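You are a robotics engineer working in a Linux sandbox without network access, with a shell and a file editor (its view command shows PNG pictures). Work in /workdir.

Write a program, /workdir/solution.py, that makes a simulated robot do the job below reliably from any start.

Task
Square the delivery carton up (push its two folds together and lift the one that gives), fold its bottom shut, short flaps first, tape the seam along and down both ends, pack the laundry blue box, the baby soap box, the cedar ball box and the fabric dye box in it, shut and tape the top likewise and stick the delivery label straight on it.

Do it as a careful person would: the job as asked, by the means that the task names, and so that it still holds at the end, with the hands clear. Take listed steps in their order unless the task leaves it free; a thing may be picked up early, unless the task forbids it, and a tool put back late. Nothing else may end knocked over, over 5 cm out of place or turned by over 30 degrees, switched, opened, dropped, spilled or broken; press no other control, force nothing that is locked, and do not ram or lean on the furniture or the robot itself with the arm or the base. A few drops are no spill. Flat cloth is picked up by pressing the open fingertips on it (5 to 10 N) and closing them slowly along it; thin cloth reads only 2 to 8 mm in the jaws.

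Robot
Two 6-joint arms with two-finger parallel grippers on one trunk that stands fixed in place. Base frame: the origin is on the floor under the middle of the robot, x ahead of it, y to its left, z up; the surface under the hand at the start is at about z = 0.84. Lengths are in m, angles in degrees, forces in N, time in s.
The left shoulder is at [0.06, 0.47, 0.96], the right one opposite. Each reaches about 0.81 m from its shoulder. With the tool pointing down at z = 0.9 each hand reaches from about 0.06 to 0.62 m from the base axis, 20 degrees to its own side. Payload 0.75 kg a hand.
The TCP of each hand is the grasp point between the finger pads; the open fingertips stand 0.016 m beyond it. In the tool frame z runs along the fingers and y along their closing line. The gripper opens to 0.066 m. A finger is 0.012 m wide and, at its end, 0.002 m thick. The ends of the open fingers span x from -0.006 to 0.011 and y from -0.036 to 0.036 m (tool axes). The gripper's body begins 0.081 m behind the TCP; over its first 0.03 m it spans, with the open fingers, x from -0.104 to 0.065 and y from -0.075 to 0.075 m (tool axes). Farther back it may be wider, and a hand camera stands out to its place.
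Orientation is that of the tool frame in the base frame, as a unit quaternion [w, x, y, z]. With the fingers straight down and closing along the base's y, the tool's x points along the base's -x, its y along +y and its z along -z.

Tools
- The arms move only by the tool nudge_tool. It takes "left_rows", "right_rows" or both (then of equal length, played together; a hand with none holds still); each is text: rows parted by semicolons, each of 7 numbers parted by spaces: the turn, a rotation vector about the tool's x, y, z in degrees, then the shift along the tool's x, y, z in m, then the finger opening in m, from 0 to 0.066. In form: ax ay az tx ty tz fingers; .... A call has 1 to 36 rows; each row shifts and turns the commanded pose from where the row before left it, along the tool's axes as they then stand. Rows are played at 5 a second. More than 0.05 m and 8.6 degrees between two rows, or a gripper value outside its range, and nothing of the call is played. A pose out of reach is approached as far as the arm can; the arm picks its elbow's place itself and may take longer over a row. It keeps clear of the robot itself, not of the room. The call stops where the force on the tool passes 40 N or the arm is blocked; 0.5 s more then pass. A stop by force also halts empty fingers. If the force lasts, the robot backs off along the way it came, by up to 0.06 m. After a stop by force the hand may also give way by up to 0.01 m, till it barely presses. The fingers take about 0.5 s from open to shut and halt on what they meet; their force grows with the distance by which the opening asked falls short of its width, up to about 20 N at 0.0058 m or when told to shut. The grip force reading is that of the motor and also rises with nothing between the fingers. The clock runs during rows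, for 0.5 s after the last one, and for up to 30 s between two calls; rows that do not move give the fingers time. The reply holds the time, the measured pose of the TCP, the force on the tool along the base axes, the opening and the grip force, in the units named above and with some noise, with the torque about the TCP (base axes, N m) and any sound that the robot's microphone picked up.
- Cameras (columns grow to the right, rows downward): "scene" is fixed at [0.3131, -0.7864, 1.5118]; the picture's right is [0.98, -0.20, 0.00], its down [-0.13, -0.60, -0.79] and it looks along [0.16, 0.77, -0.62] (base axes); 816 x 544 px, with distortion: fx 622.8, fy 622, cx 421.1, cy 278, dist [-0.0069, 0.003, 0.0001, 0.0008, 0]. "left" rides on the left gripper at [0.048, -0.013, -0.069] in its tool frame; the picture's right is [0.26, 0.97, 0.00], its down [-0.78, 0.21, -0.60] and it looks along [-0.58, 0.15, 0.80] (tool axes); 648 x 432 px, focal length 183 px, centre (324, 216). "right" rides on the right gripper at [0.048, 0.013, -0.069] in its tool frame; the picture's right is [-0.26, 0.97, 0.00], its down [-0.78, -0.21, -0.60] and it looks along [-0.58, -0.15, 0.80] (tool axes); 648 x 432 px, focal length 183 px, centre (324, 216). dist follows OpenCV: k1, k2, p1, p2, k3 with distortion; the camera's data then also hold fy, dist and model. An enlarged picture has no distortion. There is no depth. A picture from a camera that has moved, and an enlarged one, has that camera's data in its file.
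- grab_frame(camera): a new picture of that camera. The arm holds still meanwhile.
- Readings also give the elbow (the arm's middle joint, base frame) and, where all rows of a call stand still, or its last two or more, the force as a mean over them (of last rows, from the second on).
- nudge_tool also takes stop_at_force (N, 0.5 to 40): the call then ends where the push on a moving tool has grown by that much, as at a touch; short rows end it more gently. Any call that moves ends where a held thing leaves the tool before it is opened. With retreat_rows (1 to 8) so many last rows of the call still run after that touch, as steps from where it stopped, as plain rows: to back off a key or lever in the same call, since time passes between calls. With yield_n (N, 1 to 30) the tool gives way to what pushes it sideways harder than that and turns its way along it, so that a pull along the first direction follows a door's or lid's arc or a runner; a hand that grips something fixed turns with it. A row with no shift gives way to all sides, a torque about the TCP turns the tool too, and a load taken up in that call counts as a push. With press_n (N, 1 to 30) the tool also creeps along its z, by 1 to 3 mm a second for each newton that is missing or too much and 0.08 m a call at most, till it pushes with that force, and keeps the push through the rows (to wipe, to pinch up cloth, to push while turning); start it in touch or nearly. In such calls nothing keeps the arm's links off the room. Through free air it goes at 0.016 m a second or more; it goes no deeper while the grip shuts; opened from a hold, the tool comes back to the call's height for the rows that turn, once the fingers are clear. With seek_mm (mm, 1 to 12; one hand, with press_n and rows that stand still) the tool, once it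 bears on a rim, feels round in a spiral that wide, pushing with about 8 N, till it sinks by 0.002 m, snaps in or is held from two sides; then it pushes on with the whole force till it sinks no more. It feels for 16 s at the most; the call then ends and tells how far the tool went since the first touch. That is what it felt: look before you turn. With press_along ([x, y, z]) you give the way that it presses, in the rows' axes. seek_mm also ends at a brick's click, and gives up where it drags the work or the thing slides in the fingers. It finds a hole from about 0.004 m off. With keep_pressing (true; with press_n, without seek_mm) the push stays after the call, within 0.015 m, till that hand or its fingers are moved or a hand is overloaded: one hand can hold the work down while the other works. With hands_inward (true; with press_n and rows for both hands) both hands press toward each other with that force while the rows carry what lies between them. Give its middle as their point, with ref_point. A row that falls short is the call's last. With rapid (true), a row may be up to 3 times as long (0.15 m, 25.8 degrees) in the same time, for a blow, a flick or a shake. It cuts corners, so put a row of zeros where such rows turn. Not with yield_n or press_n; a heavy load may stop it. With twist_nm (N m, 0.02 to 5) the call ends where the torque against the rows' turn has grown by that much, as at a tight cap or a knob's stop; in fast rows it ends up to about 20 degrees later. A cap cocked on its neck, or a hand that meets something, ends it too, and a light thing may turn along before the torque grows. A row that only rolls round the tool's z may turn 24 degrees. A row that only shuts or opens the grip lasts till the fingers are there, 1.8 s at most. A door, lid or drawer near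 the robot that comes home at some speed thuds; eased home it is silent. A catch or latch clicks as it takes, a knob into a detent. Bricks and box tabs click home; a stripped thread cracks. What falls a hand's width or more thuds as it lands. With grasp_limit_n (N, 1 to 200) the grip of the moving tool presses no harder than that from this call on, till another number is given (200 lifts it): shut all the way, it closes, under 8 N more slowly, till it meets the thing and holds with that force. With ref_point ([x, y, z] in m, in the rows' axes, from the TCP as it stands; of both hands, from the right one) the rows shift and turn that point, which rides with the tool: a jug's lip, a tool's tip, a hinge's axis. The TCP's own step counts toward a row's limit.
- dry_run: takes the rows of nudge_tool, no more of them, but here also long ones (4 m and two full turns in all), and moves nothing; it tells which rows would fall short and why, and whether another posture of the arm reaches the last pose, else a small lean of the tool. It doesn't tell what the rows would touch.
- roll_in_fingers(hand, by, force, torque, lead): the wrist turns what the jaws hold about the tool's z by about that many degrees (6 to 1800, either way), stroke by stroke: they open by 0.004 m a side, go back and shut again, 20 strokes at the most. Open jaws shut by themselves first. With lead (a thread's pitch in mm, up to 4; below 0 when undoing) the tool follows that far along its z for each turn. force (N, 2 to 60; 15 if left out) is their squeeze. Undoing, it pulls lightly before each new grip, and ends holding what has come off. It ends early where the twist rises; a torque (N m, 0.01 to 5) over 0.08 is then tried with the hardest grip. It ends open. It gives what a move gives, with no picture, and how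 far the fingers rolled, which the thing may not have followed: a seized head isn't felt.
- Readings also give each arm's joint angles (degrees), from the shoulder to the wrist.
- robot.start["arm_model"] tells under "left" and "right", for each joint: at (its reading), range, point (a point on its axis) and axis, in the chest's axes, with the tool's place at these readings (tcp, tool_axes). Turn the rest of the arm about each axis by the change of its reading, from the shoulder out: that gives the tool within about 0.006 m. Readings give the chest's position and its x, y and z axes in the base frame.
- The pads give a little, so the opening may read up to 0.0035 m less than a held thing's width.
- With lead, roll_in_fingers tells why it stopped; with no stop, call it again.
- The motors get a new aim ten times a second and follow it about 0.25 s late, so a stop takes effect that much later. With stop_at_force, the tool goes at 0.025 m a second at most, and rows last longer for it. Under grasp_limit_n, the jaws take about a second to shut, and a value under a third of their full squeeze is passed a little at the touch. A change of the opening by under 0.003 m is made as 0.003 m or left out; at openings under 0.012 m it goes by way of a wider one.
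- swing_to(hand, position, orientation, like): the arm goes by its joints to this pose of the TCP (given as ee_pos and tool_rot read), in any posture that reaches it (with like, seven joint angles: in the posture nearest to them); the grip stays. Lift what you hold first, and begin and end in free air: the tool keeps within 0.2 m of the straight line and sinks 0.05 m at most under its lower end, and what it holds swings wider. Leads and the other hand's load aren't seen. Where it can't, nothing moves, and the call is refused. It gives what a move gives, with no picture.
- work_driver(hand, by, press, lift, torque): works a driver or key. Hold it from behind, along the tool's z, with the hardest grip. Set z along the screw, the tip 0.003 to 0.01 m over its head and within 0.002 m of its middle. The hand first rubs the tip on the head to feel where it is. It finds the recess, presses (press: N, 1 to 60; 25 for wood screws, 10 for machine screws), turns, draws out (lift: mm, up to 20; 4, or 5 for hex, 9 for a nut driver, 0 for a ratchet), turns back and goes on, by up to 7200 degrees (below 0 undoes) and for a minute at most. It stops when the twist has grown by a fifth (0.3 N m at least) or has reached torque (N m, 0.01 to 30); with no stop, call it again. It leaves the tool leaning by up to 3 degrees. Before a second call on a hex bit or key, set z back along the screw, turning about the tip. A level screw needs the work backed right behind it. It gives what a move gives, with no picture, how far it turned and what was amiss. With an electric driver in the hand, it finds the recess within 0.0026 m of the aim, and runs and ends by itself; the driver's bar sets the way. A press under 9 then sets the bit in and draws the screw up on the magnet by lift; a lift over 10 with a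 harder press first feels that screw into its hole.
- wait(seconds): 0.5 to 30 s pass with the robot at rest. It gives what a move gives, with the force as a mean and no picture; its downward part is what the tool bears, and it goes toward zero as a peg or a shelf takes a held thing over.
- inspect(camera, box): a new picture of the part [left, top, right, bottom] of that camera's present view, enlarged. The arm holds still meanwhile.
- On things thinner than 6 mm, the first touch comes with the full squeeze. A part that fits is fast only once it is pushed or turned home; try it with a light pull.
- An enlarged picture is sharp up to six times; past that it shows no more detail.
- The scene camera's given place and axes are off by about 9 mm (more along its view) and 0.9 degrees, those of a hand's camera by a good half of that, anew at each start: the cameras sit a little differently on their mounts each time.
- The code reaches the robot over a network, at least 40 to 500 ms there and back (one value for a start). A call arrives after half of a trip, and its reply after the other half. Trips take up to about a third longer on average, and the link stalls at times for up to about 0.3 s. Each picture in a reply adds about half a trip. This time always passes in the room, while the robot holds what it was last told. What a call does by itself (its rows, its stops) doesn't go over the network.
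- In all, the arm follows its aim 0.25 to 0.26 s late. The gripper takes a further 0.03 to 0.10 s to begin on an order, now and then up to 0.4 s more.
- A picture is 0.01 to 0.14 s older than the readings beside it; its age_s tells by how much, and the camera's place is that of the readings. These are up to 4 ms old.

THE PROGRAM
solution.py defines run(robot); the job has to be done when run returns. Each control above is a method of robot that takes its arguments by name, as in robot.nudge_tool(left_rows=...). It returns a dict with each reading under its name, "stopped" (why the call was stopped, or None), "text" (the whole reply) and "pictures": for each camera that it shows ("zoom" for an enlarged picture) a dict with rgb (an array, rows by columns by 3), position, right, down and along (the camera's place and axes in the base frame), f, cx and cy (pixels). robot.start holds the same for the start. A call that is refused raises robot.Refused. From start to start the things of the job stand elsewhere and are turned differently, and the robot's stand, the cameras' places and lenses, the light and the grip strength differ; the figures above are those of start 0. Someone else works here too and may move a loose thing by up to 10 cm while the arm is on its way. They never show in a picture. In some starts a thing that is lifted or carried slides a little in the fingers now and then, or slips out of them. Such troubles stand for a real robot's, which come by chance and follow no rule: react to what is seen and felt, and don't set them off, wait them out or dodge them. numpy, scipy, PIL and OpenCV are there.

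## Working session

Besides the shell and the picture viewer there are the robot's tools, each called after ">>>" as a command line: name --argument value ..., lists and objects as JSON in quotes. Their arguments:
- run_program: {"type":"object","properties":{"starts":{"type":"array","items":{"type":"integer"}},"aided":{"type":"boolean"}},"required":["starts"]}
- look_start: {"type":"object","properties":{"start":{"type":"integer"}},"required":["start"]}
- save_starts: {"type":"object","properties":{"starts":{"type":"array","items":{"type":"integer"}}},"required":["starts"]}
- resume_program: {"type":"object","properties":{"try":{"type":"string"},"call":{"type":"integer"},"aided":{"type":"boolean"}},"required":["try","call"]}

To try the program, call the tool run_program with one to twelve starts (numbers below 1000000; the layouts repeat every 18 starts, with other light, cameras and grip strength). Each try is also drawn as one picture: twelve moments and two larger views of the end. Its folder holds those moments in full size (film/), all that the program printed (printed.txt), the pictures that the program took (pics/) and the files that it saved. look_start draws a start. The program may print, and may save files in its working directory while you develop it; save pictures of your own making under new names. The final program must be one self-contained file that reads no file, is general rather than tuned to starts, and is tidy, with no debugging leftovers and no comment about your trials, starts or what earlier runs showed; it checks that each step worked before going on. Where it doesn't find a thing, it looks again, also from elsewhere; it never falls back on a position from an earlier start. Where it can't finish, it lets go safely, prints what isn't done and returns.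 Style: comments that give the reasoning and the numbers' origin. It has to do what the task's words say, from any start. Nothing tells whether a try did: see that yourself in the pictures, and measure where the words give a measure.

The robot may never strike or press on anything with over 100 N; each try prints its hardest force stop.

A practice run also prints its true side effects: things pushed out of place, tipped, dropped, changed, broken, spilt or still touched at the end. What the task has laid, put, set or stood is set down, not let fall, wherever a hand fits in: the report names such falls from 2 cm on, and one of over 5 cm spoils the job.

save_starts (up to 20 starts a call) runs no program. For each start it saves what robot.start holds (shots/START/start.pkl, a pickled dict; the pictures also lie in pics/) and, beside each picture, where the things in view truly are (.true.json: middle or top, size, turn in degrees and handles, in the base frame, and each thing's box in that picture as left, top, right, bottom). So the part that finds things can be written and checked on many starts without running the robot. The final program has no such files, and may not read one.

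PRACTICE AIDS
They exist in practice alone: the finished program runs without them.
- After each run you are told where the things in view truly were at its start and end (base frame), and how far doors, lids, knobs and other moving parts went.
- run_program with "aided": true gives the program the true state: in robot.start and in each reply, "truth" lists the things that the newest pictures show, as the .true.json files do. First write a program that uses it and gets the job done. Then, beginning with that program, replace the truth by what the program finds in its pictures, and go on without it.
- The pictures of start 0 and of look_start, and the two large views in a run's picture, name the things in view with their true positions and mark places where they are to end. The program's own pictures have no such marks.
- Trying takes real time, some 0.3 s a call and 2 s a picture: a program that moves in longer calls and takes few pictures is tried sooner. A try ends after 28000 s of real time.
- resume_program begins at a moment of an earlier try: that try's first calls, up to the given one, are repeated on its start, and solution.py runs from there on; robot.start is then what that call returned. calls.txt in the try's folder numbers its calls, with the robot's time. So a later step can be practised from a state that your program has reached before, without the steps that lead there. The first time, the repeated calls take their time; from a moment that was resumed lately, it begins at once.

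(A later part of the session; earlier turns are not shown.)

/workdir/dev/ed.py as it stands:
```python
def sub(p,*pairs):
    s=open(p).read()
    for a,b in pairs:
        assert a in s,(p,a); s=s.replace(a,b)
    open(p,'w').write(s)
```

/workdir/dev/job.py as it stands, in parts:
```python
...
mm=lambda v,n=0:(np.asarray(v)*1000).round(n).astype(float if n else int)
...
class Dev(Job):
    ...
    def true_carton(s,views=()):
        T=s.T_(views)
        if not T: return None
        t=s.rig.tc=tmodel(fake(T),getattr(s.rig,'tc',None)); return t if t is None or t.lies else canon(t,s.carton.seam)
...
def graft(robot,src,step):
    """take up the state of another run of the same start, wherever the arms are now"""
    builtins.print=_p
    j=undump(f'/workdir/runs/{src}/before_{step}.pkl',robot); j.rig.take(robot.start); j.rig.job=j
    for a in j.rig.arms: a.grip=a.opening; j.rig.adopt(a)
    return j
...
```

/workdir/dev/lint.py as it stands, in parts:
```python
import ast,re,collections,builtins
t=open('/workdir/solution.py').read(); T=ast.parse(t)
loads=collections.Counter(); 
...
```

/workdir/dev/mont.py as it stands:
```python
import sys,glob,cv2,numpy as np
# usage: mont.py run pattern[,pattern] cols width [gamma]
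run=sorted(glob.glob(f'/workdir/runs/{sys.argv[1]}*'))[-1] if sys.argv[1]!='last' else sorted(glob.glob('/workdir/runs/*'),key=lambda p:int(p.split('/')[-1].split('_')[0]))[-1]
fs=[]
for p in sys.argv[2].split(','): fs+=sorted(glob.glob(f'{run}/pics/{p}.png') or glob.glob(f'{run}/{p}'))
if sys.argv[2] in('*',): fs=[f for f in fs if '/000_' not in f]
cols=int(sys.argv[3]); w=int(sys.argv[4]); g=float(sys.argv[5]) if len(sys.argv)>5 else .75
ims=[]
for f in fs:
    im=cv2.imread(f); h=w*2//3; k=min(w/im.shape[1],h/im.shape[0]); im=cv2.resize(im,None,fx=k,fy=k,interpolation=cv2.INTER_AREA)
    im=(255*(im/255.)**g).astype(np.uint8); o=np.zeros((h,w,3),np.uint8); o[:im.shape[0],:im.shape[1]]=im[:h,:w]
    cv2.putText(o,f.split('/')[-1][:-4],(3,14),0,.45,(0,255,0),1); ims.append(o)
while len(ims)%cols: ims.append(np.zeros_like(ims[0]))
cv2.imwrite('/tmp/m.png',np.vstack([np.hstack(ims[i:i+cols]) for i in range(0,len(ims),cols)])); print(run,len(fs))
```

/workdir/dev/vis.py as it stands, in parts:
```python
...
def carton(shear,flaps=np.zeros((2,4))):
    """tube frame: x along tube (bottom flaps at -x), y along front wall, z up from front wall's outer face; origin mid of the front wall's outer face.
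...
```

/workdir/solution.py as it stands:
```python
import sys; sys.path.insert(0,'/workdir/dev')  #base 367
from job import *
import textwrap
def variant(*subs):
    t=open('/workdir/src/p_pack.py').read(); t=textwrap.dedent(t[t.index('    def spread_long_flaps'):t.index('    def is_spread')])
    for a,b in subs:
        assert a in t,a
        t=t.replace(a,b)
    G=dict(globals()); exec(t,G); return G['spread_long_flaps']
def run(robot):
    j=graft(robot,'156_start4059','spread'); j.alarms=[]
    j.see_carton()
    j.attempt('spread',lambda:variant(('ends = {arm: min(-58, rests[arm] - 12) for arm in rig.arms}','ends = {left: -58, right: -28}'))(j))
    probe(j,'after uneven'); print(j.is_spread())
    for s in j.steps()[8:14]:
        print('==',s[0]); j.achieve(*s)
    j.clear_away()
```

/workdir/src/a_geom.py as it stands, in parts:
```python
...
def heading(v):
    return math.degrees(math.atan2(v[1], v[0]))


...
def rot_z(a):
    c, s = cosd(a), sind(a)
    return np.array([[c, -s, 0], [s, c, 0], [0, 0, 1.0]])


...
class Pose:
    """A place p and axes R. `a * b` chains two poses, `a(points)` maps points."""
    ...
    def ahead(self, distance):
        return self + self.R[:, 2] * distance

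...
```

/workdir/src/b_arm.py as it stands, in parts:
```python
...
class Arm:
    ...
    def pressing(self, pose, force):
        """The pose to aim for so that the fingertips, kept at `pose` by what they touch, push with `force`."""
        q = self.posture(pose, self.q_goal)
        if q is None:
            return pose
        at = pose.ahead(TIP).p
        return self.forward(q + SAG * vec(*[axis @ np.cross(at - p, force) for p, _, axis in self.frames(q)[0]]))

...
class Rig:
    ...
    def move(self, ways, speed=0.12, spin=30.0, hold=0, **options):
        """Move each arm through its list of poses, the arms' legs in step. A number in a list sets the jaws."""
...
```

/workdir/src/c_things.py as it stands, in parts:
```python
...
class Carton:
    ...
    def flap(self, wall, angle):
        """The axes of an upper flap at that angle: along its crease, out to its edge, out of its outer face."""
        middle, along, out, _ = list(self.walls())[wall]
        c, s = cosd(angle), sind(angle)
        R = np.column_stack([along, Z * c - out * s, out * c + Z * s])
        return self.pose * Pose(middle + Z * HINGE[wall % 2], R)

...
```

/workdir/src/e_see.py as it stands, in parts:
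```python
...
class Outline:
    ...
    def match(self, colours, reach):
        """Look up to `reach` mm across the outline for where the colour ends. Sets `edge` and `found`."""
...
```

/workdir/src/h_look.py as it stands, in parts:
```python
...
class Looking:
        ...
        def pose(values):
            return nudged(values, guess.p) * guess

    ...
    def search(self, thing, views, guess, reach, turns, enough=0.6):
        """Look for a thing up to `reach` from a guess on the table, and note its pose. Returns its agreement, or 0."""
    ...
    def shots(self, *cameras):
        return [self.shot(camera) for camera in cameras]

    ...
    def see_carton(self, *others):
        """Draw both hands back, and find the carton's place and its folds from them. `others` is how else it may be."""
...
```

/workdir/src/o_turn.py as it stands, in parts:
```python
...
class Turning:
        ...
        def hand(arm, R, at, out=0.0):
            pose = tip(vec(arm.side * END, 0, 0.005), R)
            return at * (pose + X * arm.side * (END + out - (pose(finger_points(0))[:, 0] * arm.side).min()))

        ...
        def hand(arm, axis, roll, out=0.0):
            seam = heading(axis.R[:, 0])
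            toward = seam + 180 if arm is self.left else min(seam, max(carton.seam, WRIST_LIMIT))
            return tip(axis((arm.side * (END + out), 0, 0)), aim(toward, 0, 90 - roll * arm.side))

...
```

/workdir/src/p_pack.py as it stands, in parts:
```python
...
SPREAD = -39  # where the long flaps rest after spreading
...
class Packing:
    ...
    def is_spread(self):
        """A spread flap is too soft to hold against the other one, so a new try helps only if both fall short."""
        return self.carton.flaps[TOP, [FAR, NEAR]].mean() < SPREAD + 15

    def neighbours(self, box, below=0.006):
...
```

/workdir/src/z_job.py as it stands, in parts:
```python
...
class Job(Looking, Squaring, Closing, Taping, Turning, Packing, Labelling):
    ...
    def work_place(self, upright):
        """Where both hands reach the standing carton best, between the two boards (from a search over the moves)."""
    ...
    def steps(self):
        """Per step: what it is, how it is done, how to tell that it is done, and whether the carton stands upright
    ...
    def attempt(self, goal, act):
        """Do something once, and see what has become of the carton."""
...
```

```bash
cd /workdir && grep -v 'see [a-z]* \(held \)\?[0-9.]* err\|wedge' runs/162_start4059/log.txt; cat runs/162_start4059/printed.txt | head
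```

```text
[6] see carton 0.75 [343 -124 891] s 134 sh 89 [2 4 -1 0] err [2.6 -1.4 -1.2] 0.5 1.9 [1 2 -1 -1]
[11] see carton 0.71 [342 -123 891] s 133 sh 89 [1 1 -1 3] err [1.4 0.3 -1.2] -0.6 1.9 [0 -1 -1 2]
[23] see carton 0.69 [327 -134 891] s 129 sh 88 [-47 3 2 -1] err [1.5 -0.7 -0.8] 0.2 1.1 [0 2 2 0]
after uneven [326 -133 892] seam 129 up [-0. 0. 1.] [-46. 1. 1. -1.] l [-191 14 -163] r [-42 101 96]
False
== pack the laundry blue box
[45] see carton 0.73 [329 -135 892] s 128 sh 88 [-46 3 2 -1] err [1.3 -0.4 -0.5] 0.0 0.5 [0 2 1 0]
nudge [-21 21 0] 0.056 h-89 d35 to [467 197 869] -89
[90] see carton 0.70 [328 -136 892] s 129 sh 88 [-46 3 2 -1] err [0.3 -1.2 -0.6] 0.2 0.3 [1 2 1 0]
packed laundry blue box 0.6037414965986394
[106] see carton 0.66 [328 -136 892] s 129 sh 88 [-45 3 0 -3] err [1.6 -0.6 -0.7] 0.3 0.3 [1 2 2 -2]
== pack the baby soap box
[125] see carton 0.73 [328 -136 892] s 128 sh 88 [-46 3 0 -2] err [1.4 -0.2 -0.5] -0.1 0.2 [0 1 1 -1]
[148] see carton 0.70 [328 -137 892] s 129 sh 88 [-46 3 0 -1] err [0.5 -1.5 -0.5] 0.2 0.2 [0 2 1 0]
packed baby soap box 0.7676630434782609
[164] see carton 0.65 [328 -136 892] s 129 sh 88 [-46 3 1 -3] err [1.5 -0.2 -0.7] 0.1 0.1 [0 2 2 -2]
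== pack the cedar ball box
[183] see carton 0.72 [328 -136 892] s 128 sh 88 [-45 3 0 -2] err [1.2 0.1 -0.5] -0.0 0.1 [1 1 1 -1]
[204] see carton 0.74 [327 -138 892] s 129 sh 88 [-46 3 0 0] err [0.2 -1.9 -0.6] 0.3 0.1 [0 2 1 0]
packed cedar ball box 0.7601351351351352
[224] see carton 0.67 [326 -138 892] s 128 sh 87 [-46 3 0 -2] err [1.1 -0.4 -0.8] 0.1 0.1 [0 2 2 -2]
== pack the fabric dye box
[243] see carton 0.73 [326 -138 892] s 128 sh 87 [-46 3 0 -2] err [1. -0.3 -0.4] -0.1 0.1 [0 1 1 -1]
[267] see carton 0.71 [325 -139 892] s 128 sh 87 [-46 2 0 -1] err [-0.2 -1.5 -0.5] 0.2 -0.0 [0 0 1 0]
packed fabric dye box 0.7007575757575758
[285] see carton 0.70 [319 -139 892] s 130 sh 87 [-46 3 1 -2] err [1. 0.4 -0.6] -0.1 0.1 [0 1 2 -1]
== fold the short top flaps
[304] see carton 0.71 [321 -142 892] s 130 sh 87 [-45 2 0 -1] err [1.1 0.3 -0.6] -0.1 0.1 [1 1 1 -1]
[312] see carton 0.76 [320 -142 892] s 131 sh 87 [-45 2 1 4] err [-0.7 -0.3 -0.4] 0.4 0.1 [1 0 2 5]
[323] see carton 0.62 [320 -141 892] s 130 sh 87 [-45 66 0 66] err [0.3 0.1 -0.5] -0.1 -0.1 [1 18 1 0]
== fold the long top flaps
[341] see carton 0.67 [321 -141 892] s 130 sh 87 [-44 66 0 67] err [1.1 1.2 -0.8] -0.1 -0.1 [1 18 0 1]
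[347] see carton 0.65 [321 -142 891] s 130 sh 88 [-45 68 -1 67] err [0.8 0.3 -1.1] 0.2 0.0 [1 20 -1 1]
! fold the long top flaps: a move was stopped: stopped in row 3 (right hand): the force on the tool passed its limit at 43 N (the readings are from after the stop); the commanded pose is now the measured one
 at call 355 move:308 < hold_short_flaps:131 < fold_long_flaps_over_goods:150 < goes_through:95
[363] see carton 0.61 [320 -140 892] s 130 sh 87 [-45 67 2 67] err [0.4 0.1 -0.6] 0.1 -0.1 [0 18 1 0]
! fold the long top flaps: not yet
[381] see carton 0.64 [321 -140 892] s 130 sh 87 [-44 66 0 66] err [0.6 1.1 -0.8] -0.2 -0.2 [2 18 -1 0]
[387] see carton 0.62 [321 -141 891] s 130 sh 87 [-45 68 0 67] err [0.4 0.2 -1.1] 0.2 -0.0 [1 19 -1 1]
! fold the long top flaps: a move was stopped: stopped in row 3 (right hand): the force on the tool passed its limit at 41 N (the readings are from after the stop); the commanded pose is now the measured one
 at call 396 move:308 < hold_short_flaps:131 < fold_long_flaps_over_goods:150 < goes_through:95
[404] see carton 0.58 [320 -139 892] s 129 sh 87 [-45 67 1 66] err [0.3 0.2 -0.6] 0.0 -0.1 [1 18 1 0]
[409] see carton 0.70 [320 -139 891] s 129 sh 87 [-46 68 0 68] err [0.4 -0. -0.9] 0.0 -0.0 [0 19 0 2]
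! fold the long top flaps: not yet
[427] see carton 0.66 [321 -140 892] s 129 sh 87 [-44 68 0 68] err [0.7 0.8 -0.8] -0.3 -0.1 [1 19 0 2]
[433] see carton 0.64 [321 -141 891] s 129 sh 88 [-45 70 0 69] err [0.6 0. -1. ] 0.1 0.1 [1 21 -1 3]
! fold the long top flaps: a move was stopped: stopped in row 3 (right hand): the force on the tool passed its limit at 41 N (the readings are from after the stop); the commanded pose is now the measured one
 at call 441 move:308 < hold_short_flaps:131 < fold_long_flaps_over_goods:150 < goes_through:95
Traceback (most recent call last):

 File "/workdir/src/z_job.py", line 95, in goes_through
 act()
 ~~~^^

 File "/workdir/src/m_close.py", line 150, in fold_long_flaps_over_goods
 self.hold_short_flaps()
 ~~~~~~~~~~~~~~~~~~~~~^^

 File "/workdir/src/m_close.py", line 131, in hold_short_flaps
 ~~~~~~~~^^^^^^^^^^^^^^^^^^^^^^^^^^^^^^^^^^^^^^^^^^^^^^^^^

 File "/workdir/src/b_arm.py", line 308, in move
 raise Stopped(f'a move was stopped: {stop}')

a_geom.Stopped: a move was stopped: stopped in row 3 (right hand): the force on the tool passed its limit at 41 N (the readings are from after the stop); the commanded pose is now the measured one


During handling of the above exception, another exception occurred:


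Traceback (most recent call last):

 File "<frozen runpy>", line 203, in _run_module_as_main

 File "<frozen runpy>", line 88, in _run_code


 File "solution.py", line 16, in run
 print('==',s[0]); j.achieve(*s)
 ~~~~~~~~~^^^^

 File "/workdir/src/z_job.py", line 74, in achieve
 self.attempt(goal, act)
 ~~~~~~~~~~~~^^^^^^^^^^^

 File "/workdir/src/z_job.py", line 83, in attempt
 self.goes_through(goal, act)
 ~~~~~~~~~~~~~~~~~^^^^^^^^^^^

 File "/workdir/src/z_job.py", line 99, in goes_through
 self.troubled()
 ~~~~~~~~~~~~~^^

 File "/workdir/dev/job.py", line 24, in troubled
 if s.troubles>s.patience: raise SystemError('enough')
 ^^^^^^^^^^^^^^^^^^^^^^^^^^^

SystemError: enough
```

```bash
cd /workdir && cat > /tmp/e.py <<'EOF'
import sys; sys.path.insert(0,'/workdir/dev')
from ed import sub
sub('/workdir/src/p_pack.py',
("""        \"\"\"A spread flap is too soft to hold against the other one, so a new try helps only if both fall short.\"\"\"
        return self.carton.flaps[TOP, [FAR, NEAR]].mean() < SPREAD + 15
""","""        \"\"\"With half the usual bend, the hand just brushes a flap.\"\"\"
        return self.carton.flaps[TOP, [FAR, NEAR]].max() < SPREAD / 2
"""))
sub('/workdir/solution.py',("right: -28}","right: -38}"),("j.steps()[8:14]","j.steps()[7+j.is_spread():14]"))
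EOF
python3 /tmp/e.py; tail -5 solution.py
```

```text
    j.attempt('spread',lambda:variant(('ends = {arm: min(-58, rests[arm] - 12) for arm in rig.arms}','ends = {left: -58, right: -38}'))(j))
    probe(j,'after uneven'); print(j.is_spread())
    for s in j.steps()[7+j.is_spread():14]:
        print('==',s[0]); j.achieve(*s)
    j.clear_away()
```

>>> resume_program --try "155_start4059" --call 367 --aided true

```text
start 4059: the program ran to its end; ended at 1191 s after 421 calls; force stops 0; side effects: none; picture: runs/163_start4059/film.png
truly, at the start (base frame, m): delivery carton middle [0.445, -0.115, 0.842], turned -90.0 degrees; laundry blue box middle [0.434, 0.192, 0.869], turned -91.0 degrees; delivery carton inside top [0.4, -0.115, 0.918], turned -90.0 degrees; baby soap box middle [0.431, 0.082, 0.868], turned -91.0 degrees; cedar ball box middle [0.349, 0.195, 0.87], turned -91.0 degrees; fabric dye box middle [0.347, 0.085, 0.867], turned -91.0 degrees; delivery label middle [0.558, 0.134, 0.926], turned -91.0 degrees; delivery carton front bottom flap middle [0.356, -0.115, 0.842], turned to 0.0 degrees (shut 90.0, open 0.0); delivery carton left bottom flap middle [0.36, -0.08, 0.848], turned to 0.0 degrees (shut 90.0, open 0.0); delivery carton back bottom flap middle [0.356, -0.265, 0.851], turned to 0.0 degrees (shut 90.0, open 0.0); delivery carton left wall middle [0.445, -0.08, 0.848], turned to 2.0 degrees (shut 90.0, open 0.0); delivery carton back wall middle [0.445, -0.265, 0.851], turned to 178.0 degrees (shut 90.0, open 0.0); delivery carton left top flap middle [0.53, -0.08, 0.848], turned to 0.0 degrees (shut 90.0, open 0.0); delivery carton front top flap middle [0.534, -0.115, 0.842], turned to 0.0 degrees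 (shut 90.0, open 0.0); delivery carton back top flap middle [0.534, -0.265, 0.851], turned to 0.0 degrees (shut 90.0, open 0.0); goods board middle [0.478, 0.136, 0.845], turned -91.0 degrees
truly, at the end (base frame, m): delivery carton middle [0.261, -0.192, 0.892], turned 128.0 degrees; fabric dye box middle [0.321, -0.199, 0.863], turned 129.0 degrees; delivery label middle [0.558, 0.134, 0.926], turned -91.0 degrees; red tape gun middle [0.458, -0.483, 0.88], turned 2.0 degrees; tape gun board middle [0.46, -0.485, 0.845], turned -89.0 degrees; delivery carton left wall middle [0.389, -0.229, 0.892], turned to 87.4 degrees (shut 90.0, open 0.0); delivery carton left top flap middle [0.364, -0.201, 0.94], turned to 88.8 degrees (shut 90.0, open 0.0); delivery carton front top flap middle [0.285, -0.173, 0.966], turned to 52.8 degrees (shut 90.0, open 0.0); delivery carton left bottom flap middle [0.364, -0.201, 0.845], turned to 89.7 degrees (shut 90.0, open 0.0)
truly, parts that move: delivery carton front bottom flap turns from 90 (shut) to 0 (open) degrees: 0 at the start, 0 to 90.3 on the way, 90.1 at the end; delivery carton left bottom flap turns from 90 (shut) to 0 (open) degrees: 0 at the start, 0 to 90 on the way, 89.7 at the end; delivery carton back bottom flap turns from 90 (shut) to 0 (open) degrees: 0 at the start, 0 to 90.1 on the way, 90.1 at the end; delivery carton left wall turns from 90 (shut) to 0 (open) degrees: 2 at the start, 2 to 87.4 on the way, 87.4 at the end; delivery carton back wall turns from 90 (shut) to 0 (open) degrees: 178 at the start, 92.6 to 178 on the way, 92.6 at the end; delivery carton left top flap turns from 90 (shut) to 0 (open) degrees: 0 at the start, 0 to 111.4 on the way, 88.8 at the end; delivery carton front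 top flap turns from 90 (shut) to 0 (open) degrees: 0 at the start, -42.3 to 90.3 on the way, 52.8 at the end; delivery carton back top flap turns from 90 (shut) to 0 (open) degrees: 0 at the start, -88.8 to 90.4 on the way, 53 at the end
```

```bash
cd /workdir && grep -v 'see [a-z]* \(held \)\?[0-9.]* err\|wedge' runs/163_start4059/log.txt; cat runs/163_start4059/printed.txt | head
```

```text
[6] see carton 0.75 [343 -124 891] s 134 sh 89 [2 4 -1 0] err [2.6 -1.4 -1.2] 0.5 1.9 [1 2 -1 -1]
[11] see carton 0.73 [342 -123 891] s 133 sh 89 [1 1 -1 2] err [1.3 0.3 -1.2] -0.5 1.9 [0 0 -1 1]
[20] see carton 0.73 [338 -128 891] s 133 sh 88 [-39 3 -19 0] err [1.5 -0.4 -0.9] 0.1 1.0 [1 1 0 -1]
after uneven [337 -128 892] seam 133 up [-0. -0. 1.] [-40. 1. -20. 1.] l [-192 34 -150] r [-25 128 42]
False
== spread the long top flaps
[28] see carton 0.66 [338 -127 892] s 133 sh 88 [-39 2 -20 3] err [1.1 0.6 -0.8] -0.0 0.9 [1 1 -1 1]
[40] see carton 0.78 [330 -137 891] s 129 sh 88 [-51 2 -23 2] err [0.8 -0.3 -0.9] 0.1 0.4 [1 1 0 0]
== pack the laundry blue box
[62] see carton 0.78 [329 -135 892] s 129 sh 88 [-51 2 -23 2] err [1.1 -0.1 -0.8] 0.0 0.1 [1 1 0 0]
nudge [-21 21 0] 0.056 h-89 d35 to [467 197 869] -89
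[109] see carton 0.75 [329 -136 892] s 129 sh 88 [-51 3 -21 1] err [0.9 -1.2 -0.7] 0.4 0.1 [1 1 1 0]
packed laundry blue box 0.629251700680272
[124] see carton 0.72 [328 -135 892] s 129 sh 87 [-51 2 -22 1] err [1.1 -0.2 -0.9] 0.1 0.1 [0 1 1 -1]
== pack the baby soap box
[143] see carton 0.77 [329 -136 892] s 129 sh 88 [-51 2 -22 2] err [1.2 -0.2 -0.8] 0.0 0.1 [1 1 0 1]
[167] see carton 0.73 [328 -138 892] s 130 sh 88 [-52 3 -21 1] err [0.2 -1.8 -0.6] 0.3 0.1 [0 2 2 -1]
packed baby soap box 0.7540760869565217
[183] see carton 0.70 [329 -136 892] s 129 sh 87 [-51 2 -22 1] err [1.4 -0. -0.8] 0.1 0.1 [1 1 0 0]
== pack the cedar ball box
[203] see carton 0.77 [329 -136 892] s 129 sh 87 [-51 2 -22 2] err [1.3 -0. -0.9] 0.0 0.0 [1 1 0 1]
[223] see carton 0.77 [328 -138 892] s 130 sh 88 [-52 3 -21 1] err [0.5 -1.8 -0.8] 0.3 0.1 [0 1 2 -1]
packed cedar ball box 0.7601351351351352
[239] see carton 0.73 [329 -136 892] s 129 sh 87 [-51 3 -22 0] err [1.1 0. -0.9] 0.1 -0.0 [0 1 0 -1]
== pack the fabric dye box
[259] see carton 0.77 [329 -136 892] s 129 sh 87 [-51 2 -22 2] err [0.9 0.1 -0.8] 0.0 -0.0 [1 1 0 1]
[281] see carton 0.75 [328 -137 892] s 129 sh 87 [-52 4 -22 1] err [0.3 -1.3 -0.5] 0.2 -0.0 [0 3 1 -1]
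packed fabric dye box 0.643939393939394
[298] see carton 0.71 [329 -136 892] s 129 sh 87 [-51 2 -22 1] err [1.2 0.1 -0.9] 0.1 0.0 [0 1 0 -1]
== fold the short top flaps
[321] see carton 0.77 [329 -136 892] s 129 sh 87 [-51 2 -23 2] err [1.1 0.2 -0.7] -0.0 -0.0 [1 1 0 0]
[329] see carton 0.78 [328 -136 892] s 130 sh 87 [-51 2 -21 -1] err [0. 0.2 -0.6] 0.3 0.0 [1 0 1 -3]
[339] see carton 0.73 [329 -136 891] s 129 sh 87 [-50 67 -23 67] err [1.1 -0.2 -0.8] 0.0 -0.0 [1 0 0 0]
== fold the long top flaps
[356] see carton 0.78 [329 -136 892] s 129 sh 87 [-50 66 -23 67] err [1. 0.4 -0.8] -0.0 -0.1 [1 0 0 0]
[361] see carton 0.70 [328 -137 891] s 129 sh 87 [-51 69 -22 67] err [0.4 -0.6 -1.2] -0.1 -0.1 [1 3 1 0]
[385] see carton 0.78 [328 -136 892] s 130 sh 87 [55 90 52 90] err [0.9 -0.4 -0.5] 0.2 -0.1 [2 2 -1 1]
[398] see gun held 0.87 roller err [-3 -1 0] piv -0.2 true -0.1 [-71 17 -54]
```

```bash
cd /workdir && cat src/o_turn.py
```

```text
from n_tape import *
# ---------------------------------------------------------------- turning the carton over


class Turning:
    def shift_carton(self, place):
        """Slide the standing carton to a place between the shut fingertips of both hands, set on its end walls.

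        Only for a carton that its folded flaps keep square: an open tube would fall flat."""
        carton, rig = self.carton, self.rig
        goal = Pose(vec(*place.p[:2], carton.pose.p[2]), place.R)
        way = [carton.pose.toward(goal, share) for share in np.linspace(0, 1, 5)]
        blocks = self.blocks(without=carton)

        def hand(arm, R, at, out=0.0):
            pose = tip(vec(arm.side * END, 0, 0.005), R)
            return at * (pose + X * arm.side * (END + out - (pose(finger_points(0))[:, 0] * arm.side).min()))

        def free(arm, R):
            poses = [hand(arm, R, way[0], 0.03)] + [hand(arm, R, at) for at in way]
            return max(map(arm.stretch, poses)) < REACH and next((
                course[0] for course in arm.courses(poses) if gap_to(arm, course[0], carton.blocks()) > 0.02
                and min(gap_to(arm, q, blocks) for q in course) > 0.015 and min(abs(q[4]) for q in course) > 15), None)

        slants = {}
        rig.move({arm: 0.0 for arm in rig.arms})
        for arm in (self.right, self.left):
            for swerve, dip in itertools.product((0, -15, 15, -30, 30, -42, -55, -65), (20, 10, 32)):
                R = aim(90 + 90 * arm.side + swerve, dip)
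                like = free(arm, R)
                if isinstance(like, np.ndarray):
                    break
            else:
                raise Trouble(f'the {arm.name} hand cannot reach the end of the carton')
            slants[arm] = R
            self.travel(arm, hand(arm, R, way[0], 0.03), like=like)
        rig.move({arm: hand(arm, slants[arm], way[0], 0.008) for arm in rig.arms}, speed=0.06)
        rig.settle(*rig.arms)
        stations = [(way[0], 0), (way[0], 3)] + [(at, 6) for at in way] + [(way[-1], 3), (way[-1], 0)]
        rig.move({arm: [arm.pressing(hand(arm, slants[arm], at), at.R @ vec(-arm.side * force, 0, force / 8))
                        for at, force in stations] for arm in rig.arms}, speed=0.03, spin=12)
        rig.move({arm: hand(arm, slants[arm], way[-1], 0.03) for arm in rig.arms}, speed=0.06)
        carton.pose = way[-1]

    def is_turned(self):
        """The carton has the same outline either way up. So what counts is that the taped seam is no longer on top."""
        if self.carton.flaps[BOTTOM].min() < 45:
            return False
        unturned = Carton(self.carton.pose + Z * (HINGE[0] + FLAP - LID), 90, [[0] * 4, [90] * 4])
        contrast = tape_contrast(self.shots('left', 'right', 'scene'), unturned, 0)
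        if (contrast > 0.12).sum() > 0.7 * len(contrast):
            self.carton = unturned
        return self.carton is not unturned

    def turn_over(self, place):
        """Hold the taped carton between both hands by its end walls, roll it over, and set it down at `place`.

        The hands are 150 mm across and have to clear the table both before and after, which is 180 mm apart in the
        carton's axes. So the jaws are upright, and the axis lies midway between the two."""
        carton, rig = self.carton, self.rig
        pivot = vec(0, 0, (LID - HINGE[0] - FLAP) / 2)

        def hand(arm, axis, roll, out=0.0):
            seam = heading(axis.R[:, 0])
            toward = seam + 180 if arm is self.left else min(seam, max(carton.seam, WRIST_LIMIT))
            return tip(axis((arm.side * (END + out), 0, 0)), aim(toward, 0, 90 - roll * arm.side))

        def squeezing(axis, roll, force=9.0):
            return {arm: arm.pressing(hand(arm, axis, roll), -axis.R[:, 0] * arm.side * force) for arm in rig.arms}

        def bear(stations, speed):
            ways = [squeezing(*station) for station in stations]
            rig.move({arm: [way[arm] for way in ways] for arm in rig.arms}, speed=speed, spin=25)

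        start = Pose(carton.pose(pivot), rot_z(carton.seam))
        end = Pose(vec(*place.p[:2], TABLE + LID - pivot[2]), place.R)
        for arm, like in ((self.right, vec(0, 45, 85, 70, 110, -45)), (self.left, vec(-65, 35, 110, -10, -55, 95))):
            self.travel(arm, hand(arm, start, 0, 0.03) + 0.025 * Z, 0.032, like)
        self.carton_stays()
        rig.move({arm: hand(arm, start, 0, 0.012) for arm in rig.arms}, speed=0.06)
        rig.settle(*rig.arms)
        rig.move({arm: hand(arm, start, 0) for arm in rig.arms}, speed=0.03)
        bear([(start, 0, force) for force in (3, 6, 9)], 0.03)
        bear([(start + height * Z, 0) for height in (0.015, 0.03, 0.045)], 0.05)
        self.carton = Carton(Pose(vec(*place.p[:2], TABLE + LID), place.R), 90, [[90] * 4, [0] * 4])
        bear([(start + 0.045 * Z, roll) for roll in range(5, 181, 5)], 0.08)
        # With the jaws upright again, the carton can turn between them as on hinges.
        bear([(start.toward(end, share) + 0.045 * Z, 180) for share in np.linspace(0, 1, 7)[1:]], 0.06)
        bear([(end + height * Z, 180) for height in (0.03, 0.015, 0.006, 0)], 0.03)
        bear([(end, 180, force) for force in (6, 3, 0)], 0.03)
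        rig.move({arm: hand(arm, end, 180, 0.012) + 0.003 * Z for arm in rig.arms}, speed=0.06)
        for arm in rig.arms:
            self.draw_back(arm)
```

```bash
cd /workdir && python3 - <<'EOF'
import re
for l in open('runs/163_start4059/texts.txt'):
    m=re.match(r'#(\d+) ',l)
    if m and 40<=int(m[1])<=62:
        g=lambda k:(re.search(k+r': (\[.*?\]|[\d.]+)',l) or [0,''])[1]
        print(l[:22],g('left_ee_pos'),g('left_contact_force'),g('left_opening'),'|',g('right_ee_pos'),g('right_contact_force'),g('right_opening'))
EOF
grep -l 'slide the carton' runs/*/log.txt runs/*/printed.txt 2>/dev/null | tail; sed -n 1,30p runs/163_start4059/calls.txt >/dev/null
```

```text
#40 taken
    |   
#41 t: 603.2 | left_ee [0.2517, 0.0276, 1.1275] [0.3, 1.2, -5.3] 0.0 | [0.2252, -0.28, 1.1145] [1.9, 0.8, -5.3] 0.0
#42 t: 604.6 | left_ee [0.2516, 0.0276, 1.128] [0.5, 0.2, -4.2] 0.0 | [0.2066, -0.3028, 1.2258] [-3.7, -4.1, -10.8] 0.0
#43 t: 607.1 | left_ee [0.2514, 0.0278, 1.1291] [3.7, -8.4, 5.2] 0.0 | [0.459, -0.3188, 0.9869] [-17.7, 0.3, 0.4] 0.0
#44 t: 608.2 | left_ee [0.2513, 0.0279, 1.1291] [3.1, -8.6, 5.2] 0.0 | [0.4248, -0.2732, 0.9092] [2.6, 0.6, 3.2] 0.0
#45 t: 611.4 | left_ee [0.1826, 0.0301, 0.9715] [-0.1, -10.4, -3.8] 0.0 | [0.4237, -0.273, 0.9077] [1.5, -0.5, 3.8] 0.0
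#46 t: 612.5 | left_ee [0.2191, -0.0118, 0.8953] [-2.3, 8.8, 4.7] 0.0 | [0.4235, -0.273, 0.9074] [1.4, -0.3, 2.8] 0.0
#47 t: 613.6 | left_ee [0.2328, -0.029, 0.8947] [-3.7, 10.4, 3.8] 0.0 | [0.4112, -0.2569, 0.9078] [15.7, 1.0, -6.0] 0.0
#48 t: 614.4 | left_ee [0.2322, -0.0305, 0.8966] [-2.3, 2.6, -7.7] 0.0 | [0.411, -0.2564, 0.9077] [15.8, 2.8, -6.1] 0.0
#49 t: 615.3 | left_ee [0.2319, -0.03, 0.8956] [-0.3, -1.9, 2.9] 0.0 | [0.4108, -0.2564, 0.9078] [14.0, 1.4, -5.3] 0.0
#50 t: 618.8 | left_ee [0.2392, -0.0292, 0.8945] [1.7, -1.3, 4.7] 0.0 | [0.425, -0.23, 0.9069] [-14.8, -2.5, 3.6] 0.0
#51 t: 620.0 | left_ee [0.22, -0.0077, 0.8961] [2.5, -11.5, -6.9] 0.0 | [0.4448, -0.2526, 0.9072] [-16.2, -2.7, 3.2] 0.0
#52 t: 622.0 | left_ee [0.22, -0.0068, 0.8961] [0.0, -0.1, -0.2] 0.066 | [0.4452, -0.2528, 0.9071] [-14.1, -1.2, 2.6] 0.0
#53 t: 623.3 | left_ee [0.1807, 0.032, 0.9776] [0.2, -10.2, -3.8] 0.066 | [0.4453, -0.2525, 0.9071] [-12.4, -1.4, 1.9] 0.0
#54 t: 626.2 | left_ee [0.2568, 0.0299, 1.1276] [-2.6, 3.4, -7.5] 0.066 | [0.4456, -0.2527, 0.907] [-10.5, -0.8, 2.8] 0.0
#55 taken
    |   
#56 t: 628.0 | left_ee [0.2565, 0.0304, 1.1283] [-1.0, 2.4, -6.7] 0.066 | [0.4454, -0.253, 0.9073] [-13.8, -0.7, 2.9] 0.066
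#57 t: 629.5 | left_ee [0.2567, 0.0301, 1.1289] [-0.9, 0.8, -6.1] 0.066 | [0.3732, -0.3598, 0.9814] [13.5, 0.5, -3.2] 0.066
#58 t: 631.6 | left_ee [0.2567, 0.0302, 1.1299] [-0.1, 0.7, -4.8] 0.066 | [0.1252, -0.3038, 1.2504] [3.0, -1.5, -5.5] 0.066
#59 t: 633.4 | left_ee [0.2566, 0.0303, 1.1306] [0.4, 0.1, -3.4] 0.066 | [0.2108, -0.2968, 1.231] [-2.5, 0.8, 5.0] 0.066
#60 t: 634.8 | left_ee [0.2566, 0.0303, 1.131] [0.6, 0.2, -2.7] 0.066 | [0.2304, -0.2729, 1.1157] [6.1, 4.8, 6.6] 0.066
#61 taken
    |   
#62 taken
    |   
runs/112_start22/log.txt
runs/115_start19/log.txt
runs/116_start22/log.txt
```

```bash
cd /workdir && cat > solution.py <<'EOF'
import sys; sys.path.insert(0,'/workdir/dev')  #base 367
from job import *
import textwrap
def variant(*subs):
    t=open('/workdir/src/o_turn.py').read(); t=textwrap.dedent(t[t.index('    def shift_carton'):t.index('    def is_turned')])
    for a,b in subs:
        assert a in t,a
        t=t.replace(a,b)
    G=dict(globals()); exec(t,G); return G['shift_carton']
def run(robot):
    j=graft(robot,'156_start4059','spread'); j.alarms=[]
    j.see_carton(); P=j.work_place(True)
    for f in (6,10,13):
        sh=variant(('[(way[0], 0), (way[0], 3)] + [(at, 6) for at in way] + [(way[-1], 3), (way[-1], 0)]',f'[(way[0], 0), (way[0], {f/2})] + [(at, {f}) for at in way] + [(way[-1], {f/2}), (way[-1], 0)]'))
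        for place in (Pose(P.p+vec(.025,.015,0),rot_z(6)@P.R),P):
            print('force',f,'to',mm(place.p),round(heading(place.R[:,0])))
            j.attempt('shift',lambda:sh(j,place))
EOF
```

```text
(no output)
```

>>> resume_program --try "155_start4059" --call 367 --aided true

```text
start 4059: the program ran to its end; ended at 733 s after 123 calls; force stops 0; side effects: none; picture: runs/164_start4059/film.png
truly, at the start (base frame, m): delivery carton middle [0.445, -0.115, 0.842], turned -90.0 degrees; laundry blue box middle [0.434, 0.192, 0.869], turned -91.0 degrees; delivery carton inside top [0.4, -0.115, 0.918], turned -90.0 degrees; baby soap box middle [0.431, 0.082, 0.868], turned -91.0 degrees; cedar ball box middle [0.349, 0.195, 0.87], turned -91.0 degrees; fabric dye box middle [0.347, 0.085, 0.867], turned -91.0 degrees; delivery label middle [0.558, 0.134, 0.926], turned -91.0 degrees; delivery carton front bottom flap middle [0.356, -0.115, 0.842], turned to 0.0 degrees (shut 90.0, open 0.0); delivery carton left bottom flap middle [0.36, -0.08, 0.848], turned to 0.0 degrees (shut 90.0, open 0.0); delivery carton back bottom flap middle [0.356, -0.265, 0.851], turned to 0.0 degrees (shut 90.0, open 0.0); delivery carton left wall middle [0.445, -0.08, 0.848], turned to 2.0 degrees (shut 90.0, open 0.0); delivery carton back wall middle [0.445, -0.265, 0.851], turned to 178.0 degrees (shut 90.0, open 0.0); delivery carton left top flap middle [0.53, -0.08, 0.848], turned to 0.0 degrees (shut 90.0, open 0.0); delivery carton front top flap middle [0.534, -0.115, 0.842], turned to 0.0 degrees (shut 90.0, open 0.0); delivery carton back top flap middle [0.534, -0.265, 0.851], turned to 0.0 degrees (shut 90.0, open 0.0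); goods board middle [0.478, 0.136, 0.845], turned -91.0 degrees
truly, at the end (base frame, m): delivery carton middle [0.283, -0.176, 0.892], turned 130.0 degrees; laundry blue box middle [0.434, 0.192, 0.869], turned -91.0 degrees; baby soap box middle [0.431, 0.083, 0.868], turned -91.0 degrees; cedar ball box middle [0.349, 0.195, 0.87], turned -91.0 degrees; fabric dye box middle [0.347, 0.085, 0.867], turned -91.0 degrees; delivery label middle [0.558, 0.134, 0.926], turned -91.0 degrees; delivery carton right top flap middle [0.269, -0.039, 0.978], turned to 0.9 degrees (shut 90.0, open 0.0); delivery carton front top flap middle [0.283, -0.176, 0.981], turned to 0.1 degrees (shut 90.0, open 0.0); delivery carton back top flap middle [0.396, -0.073, 0.982], turned to 1.0 degrees (shut 90.0, open 0.0); delivery carton left top flap middle [0.411, -0.209, 0.978], turned to 1.4 degrees (shut 90.0, open 0.0); delivery carton right wall middle [0.269, -0.038, 0.893], turned to 87.4 degrees (shut 90.0, open 0.0); delivery carton back wall middle [0.397, -0.072, 0.893], turned to 92.6 degrees (shut 90.0, open 0.0); delivery carton left wall middle [0.412, -0.21, 0.893], turned to 87.4 degrees (shut 90.0, open 0.0); delivery carton back bottom flap middle [0.368, -0.097, 0.842], turned to 89.8 degrees (shut 90.0, open 0.0); delivery carton left bottom flap middle [0.386, -0.182, 0.846], turned to 89.9 degrees (shut 90.0, open 0.0); goods board middle [0.478, 0.136, 0.845], turned -91.0 degrees
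truly, parts that move: delivery carton front bottom flap turns from 90 (shut) to 0 (open) degrees: 0 at the start, 0 to 90.3 on the way, 90.2 at the end; delivery carton left bottom flap turns from 90 (shut) to 0 (open) degrees: 0 at the start, 0 to 90 on the way, 89.9 at the end; delivery carton back bottom flap turns from 90 (shut) to 0 (open) degrees: 0 at the start, 0 to 89.9 on the way, 89.8 at the end; delivery carton left wall turns from 90 (shut) to 0 (open) degrees: 2 at the start, 2 to 87.4 on the way, 87.4 at the end; delivery carton back wall turns from 90 (shut) to 0 (open) degrees: 178 at the start, 92.6 to 178 on the way, 92.6 at the end; delivery carton left top flap turns from 90 (shut) to 0 (open) degrees: 0 at the start, 0 to 1.5 on the way, 1.4 at the end; delivery carton front top flap turns from 90 (shut) to 0 (open) degrees: 0 at the start, 0 to 0.1 on the way, 0.1 at the end; delivery carton back top flap turns from 90 (shut) to 0 (open) degrees: 0 at the start, 0 to 1 on the way, 1 at the end
```

```bash
cd /workdir && cat runs/164_start4059/log.txt; cat runs/164_start4059/printed.txt | head
```

```text
[6] see carton 0.75 [343 -124 891] s 134 sh 89 [2 4 -1 0] err [2.6 -1.4 -1.2] 0.6 1.9 [1 2 -1 -1]
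force 6 to [366 -108 892] 140
[25] see carton 0.79 [349 -131 892] s 134 sh 89 [2 4 1 0] err [2.1 -1.8 -0.6] 0.1 1.5 [1 3 1 -1]
force 6 to [341 -123 892] 134
[48] see carton 0.78 [346 -122 892] s 131 sh 89 [3 3 0 -1] err [2.1 -0.8 -0.8] 0.5 1.2 [2 2 0 -2]
force 10 to [366 -108 892] 140
[66] see carton 0.82 [350 -128 892] s 135 sh 88 [2 4 1 0] err [1.5 -1. -0.8] 0.1 0.8 [1 2 1 -1]
force 10 to [341 -123 892] 134
[87] see carton 0.82 [348 -119 892] s 131 sh 88 [2 3 1 -1] err [1.1 -0.2 -0.9] 0.1 0.5 [1 1 1 -2]
force 13 to [366 -108 892] 140
[105] see carton 0.83 [351 -126 892] s 135 sh 88 [2 3 1 -1] err [1.5 -0.3 -0.9] 0.0 0.2 [1 2 1 -1]
force 13 to [341 -123 892] 134
[124] see carton 0.81 [348 -118 892] s 131 sh 88 [2 3 1 -1] err [0.7 -0.3 -0.8] 0.2 0.2 [1 1 1 -2]
```

```bash
cd /workdir && cat > solution.py <<'EOF'
import sys; sys.path.insert(0,'/workdir/dev')  #base 367
from job import *
import textwrap
def variant(*subs):
    t=open('/workdir/src/o_turn.py').read(); t=textwrap.dedent(t[t.index('    def shift_carton'):t.index('    def is_turned')])
    for a,b in subs:
        assert a in t,a
        t=t.replace(a,b)
    G=dict(globals()); exec(t,G); return G['shift_carton']
def pr(j,tag):
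    V=j.shots('left','right','scene'); t=j.true_carton(V); I=t.pose.inv()
    print(tag,mm(t.pose.p),'%.1f'%t.seam,*[(mm(I(a.pose.ahead(TIP).p)),mm(I(a.goal.ahead(TIP).p)),(I.R@a.force).round()) for a in j.rig.arms])
def run(robot):
    j=graft(robot,'156_start4059','spread'); j.alarms=[]
    j.see_carton(); P=j.work_place(True)
    old='''    rig.move({arm: [arm.pressing(hand(arm, slants[arm], at), at.R @ vec(-arm.side * force, 0, force / 8))
                    for at, force in stations] for arm in rig.arms}, speed=0.03, spin=12)
'''
    new='''    print('slants',[(round(heading(R[:,2]))) for R in slants.values()])
    for at, force in stations:
        rig.move({arm: arm.pressing(hand(arm, slants[arm], at), at.R @ vec(-arm.side * force, 0, force / 8)) for arm in rig.arms}, speed=0.03, spin=12)
        pr(self,force)
'''
    sh=variant((old,new))
    for place in (P*Pose(vec(-.04,0,0)),P*Pose(vec(-.04,-.03,0))):
        print('to',mm(place.p),round(heading(place.R[:,0])))
        j.attempt('shift',lambda:sh(j,place))
EOF
```

```text
(no output)
```

>>> resume_program --try "155_start4059" --call 367 --aided true

```text
start 4059: the program ran to its end; ended at 636 s after 120 calls; force stops 0; side effects: none; picture: runs/165_start4059/film.png
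truly, at the start (base frame, m): delivery carton middle [0.445, -0.115, 0.842], turned -90.0 degrees; laundry blue box middle [0.434, 0.192, 0.869], turned -91.0 degrees; delivery carton inside top [0.4, -0.115, 0.918], turned -90.0 degrees; baby soap box middle [0.431, 0.082, 0.868], turned -91.0 degrees; cedar ball box middle [0.349, 0.195, 0.87], turned -91.0 degrees; fabric dye box middle [0.347, 0.085, 0.867], turned -91.0 degrees; delivery label middle [0.558, 0.134, 0.926], turned -91.0 degrees; delivery carton front bottom flap middle [0.356, -0.115, 0.842], turned to 0.0 degrees (shut 90.0, open 0.0); delivery carton left bottom flap middle [0.36, -0.08, 0.848], turned to 0.0 degrees (shut 90.0, open 0.0); delivery carton back bottom flap middle [0.356, -0.265, 0.851], turned to 0.0 degrees (shut 90.0, open 0.0); delivery carton left wall middle [0.445, -0.08, 0.848], turned to 2.0 degrees (shut 90.0, open 0.0); delivery carton back wall middle [0.445, -0.265, 0.851], turned to 178.0 degrees (shut 90.0, open 0.0); delivery carton left top flap middle [0.53, -0.08, 0.848], turned to 0.0 degrees (shut 90.0, open 0.0); delivery carton front top flap middle [0.534, -0.115, 0.842], turned to 0.0 degrees (shut 90.0, open 0.0); delivery carton back top flap middle [0.534, -0.265, 0.851], turned to 0.0 degrees (shut 90.0, open 0.0); goods board middle [0.478, 0.136, 0.845], turned -91.0 degrees
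truly, at the end (base frame, m): delivery carton middle [0.305, -0.206, 0.892], turned 129.0 degrees; laundry blue box middle [0.434, 0.192, 0.869], turned -91.0 degrees; baby soap box middle [0.431, 0.083, 0.868], turned -91.0 degrees; cedar ball box middle [0.349, 0.195, 0.87], turned -91.0 degrees; fabric dye box middle [0.347, 0.085, 0.867], turned -91.0 degrees; delivery label middle [0.558, 0.134, 0.926], turned -91.0 degrees; delivery carton front top flap middle [0.304, -0.206, 0.981], turned to 0.1 degrees (shut 90.0, open 0.0); delivery carton right top flap middle [0.293, -0.069, 0.978], turned to 0.9 degrees (shut 90.0, open 0.0); delivery carton back top flap middle [0.42, -0.106, 0.982], turned to 1.0 degrees (shut 90.0, open 0.0); delivery carton left top flap middle [0.432, -0.242, 0.978], turned to 1.4 degrees (shut 90.0, open 0.0); delivery carton right wall middle [0.293, -0.068, 0.893], turned to 87.4 degrees (shut 90.0, open 0.0); delivery carton back wall middle [0.421, -0.105, 0.893], turned to 92.6 degrees (shut 90.0, open 0.0); delivery carton left wall middle [0.433, -0.243, 0.893], turned to 87.4 degrees (shut 90.0, open 0.0); delivery carton left bottom flap middle [0.408, -0.214, 0.846], turned to 89.9 degrees (shut 90.0, open 0.0); goods board middle [0.478, 0.136, 0.845], turned -91.0 degrees; label feeder middle [0.584, 0.134, 0.888], turned -91.0 degrees
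truly, parts that move: delivery carton front bottom flap turns from 90 (shut) to 0 (open) degrees: 0 at the start, 0 to 90.3 on the way, 90.2 at the end; delivery carton left bottom flap turns from 90 (shut) to 0 (open) degrees: 0 at the start, 0 to 90 on the way, 89.9 at the end; delivery carton back bottom flap turns from 90 (shut) to 0 (open) degrees: 0 at the start, 0 to 89.9 on the way, 89.8 at the end; delivery carton left wall turns from 90 (shut) to 0 (open) degrees: 2 at the start, 2 to 87.5 on the way, 87.4 at the end; delivery carton back wall turns from 90 (shut) to 0 (open) degrees: 178 at the start, 92.6 to 178 on the way, 92.6 at the end; delivery carton left top flap turns from 90 (shut) to 0 (open) degrees: 0 at the start, 0 to 1.5 on the way, 1.4 at the end; delivery carton front top flap turns from 90 (shut) to 0 (open) degrees: 0 at the start, 0 to 0.1 on the way, 0.1 at the end; delivery carton back top flap turns from 90 (shut) to 0 (open) degrees: 0 at the start, 0 to 1 on the way, 1 at the end
```

```bash
cd /workdir && sed 's/array//g' runs/165_start4059/log.txt; cat runs/165_start4059/printed.txt | head;  ls runs/165_start4059/pics | grep png | tail -24 | tr '\n' ' '
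```

```text
[6] see carton 0.75 [343 -124 891] s 134 sh 89 [2 4 -1 0] err [2.7 -1.4 -1.2] 0.5 1.9 [1 2 -1 -1]
to [369 -152 892] 134
slants [0, 180]
0 [342 -124 893] 133.3 (([114, 1, 4]), ([114, 0, 4]), ([10., -5., 4.])) (([-117, -1, 4]), ([-116, -2, 4]), ([-10., -14., -6.]))
3 [343 -125 893] 133.1 (([114, 1, 4]), ([114, -1, 5]), ([7., -2., -2.])) (([-113, -2, 4]), ([-111, -3, 4]), ([-8., -9., -6.]))
6 [344 -125 893] 132.3 (([114, 4, 5]), ([113, 1, 7]), ([7., 0., -3.])) (([-113, -2, 5]), ([-107, -4, 5]), ([-10., -10., -5.]))
6 [351 -131 893] 131.0 (([114, 7, 5]), ([112, 4, 7]), ([15., -4., 3.])) (([-113, -4, 4]), ([-108, -5, 5]), ([5., 13., 4.]))
6 [357 -137 893] 130.9 (([114, 7, 5]), ([112, 4, 7]), ([14., -4., 3.])) (([-113, -5, 4]), ([-108, -6, 4]), ([5., 13., 2.]))
6 [364 -144 893] 131.0 (([114, 7, 6]), ([112, 4, 7]), ([15., -5., 3.])) (([-113, -5, 4]), ([-108, -5, 4]), ([6., 13., 3.]))
6 [370 -151 893] 130.8 (([114, 7, 5]), ([112, 5, 7]), ([15., -5., 4.])) (([-113, -4, 4]), ([-108, -5, 4]), ([5., 10., 3.]))
3 [370 -151 893] 130.8 (([114, 6, 4]), ([114, 6, 5]), ([6., -2., 3.])) (([-113, -5, 4]), ([-111, -5, 4]), ([7., 12., 3.]))
0 [370 -151 893] 130.8 (([116, 7, 2]), ([115, 7, 4]), ([-1., -1., 3.])) (([-116, -4, 4]), ([-114, -4, 4]), ([8., 11., 3.]))
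[64] see carton 0.79 [373 -152 892] s 131 sh 89 [3 4 0 -2] err [2.4 -1. -1. ] 0.3 1.7 [2 2 0 -2]
to [391 -131 892] 134
slants [0, 180]
0 [371 -152 893] 130.8 (([114, 0, 3]), ([114, 0, 4]), ([11., -4., 2.])) (([-117, -2, 3]), ([-117, -2, 4]), ([-10., -15., -4.]))
3 [372 -153 893] 130.7 (([114, 0, 4]), ([114, -1, 6]), ([8., -1., -1.])) (([-113, -2, 4]), ([-112, -2, 5]), ([-7., -10., -5.]))
6 [374 -152 893] 128.9 (([114, 4, 5]), ([112, 3, 8]), ([9., -1., -4.])) (([-113, -3, 5]), ([-108, -4, 5]), ([-6., -2., -5.]))
6 [374 -152 893] 128.9 (([114, -1, 8]), ([114, -3, 8]), ([-7., 5., -6.])) (([-113, -11, 5]), ([-107, -13, 5]), ([3., 14., 1.]))
6 [372 -150 893] 129.0 (([114, -6, 8]), ([113, -8, 8]), ([-9., 6., -7.])) (([-113, -20, 5]), ([-107, -21, 5]), ([4., 16., 1.]))
6 [372 -149 893] 129.3 (([115, -12, 8]), ([113, -15, 8]), ([-8., 6., -6.])) (([-113, -27, 6]), ([-107, -28, 5]), ([4., 16., 1.]))
6 [371 -149 893] 129.8 (([115, -19, 8]), ([113, -21, 8]), ([-8., 5., -7.])) (([-112, -34, 6]), ([-106, -35, 5]), ([5., 17., 2.]))
3 [371 -149 893] 129.8 (([115, -20, 8]), ([114, -20, 6]), ([-8., 3., -2.])) (([-112, -35, 5]), ([-110, -35, 4]), ([10., 16., 1.]))
0 [371 -149 893] 129.8 (([116, -18, 7]), ([115, -18, 4]), ([-1., -1., 3.])) (([-115, -34, 4]), ([-114, -34, 4]), ([8., 15., 0.]))
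[121] see carton 0.79 [373 -150 892] s 130 sh 89 [2 4 0 -2] err [2.2 -1.3 -0.9] 0.3 1.4 [1 2 0 -2]
494_left.png 495_right.png 496_scene.png 498_left.png 499_right.png 500_scene.png 502_left.png 503_right.png 504_scene.png 506_left.png 507_right.png 508_scene.png 510_left.png 511_right.png 512_scene.png 514_left.png 515_right.png 516_scene.png 518_left.png 519_right.png 520_scene.png 525_left.png 530_right.png 531_scene.png 
```

```bash
cd /workdir; python3 dev/mont.py 165_start4059 '502_*,503_*,504_*,518_*,519_*,520_*' 3 600; python3 - <<'EOF'
t=open('/workdir/solution.py').read()
t=t.replace("sh=variant((old,new))","sh=variant((old,new),('[(way[0], 0), (way[0], 3)] + [(at, 6) for at in way] + [(way[-1], 3), (way[-1], 0)]','[(way[0], 20), (way[2],20), (way[4],20), (way[-1], 0)]'))")
t=t.replace("for place in (P*Pose(vec(-.04,0,0)),P*Pose(vec(-.04,-.03,0))):","for place in (P*Pose(vec(-.06,0,0)),P*Pose(vec(-.06,-.03,0)),P*Pose(vec(-.06,0,0))):")
open('/workdir/solution.py','w').write(t)
EOF
```

```text
/workdir/runs/165_start4059 6
```

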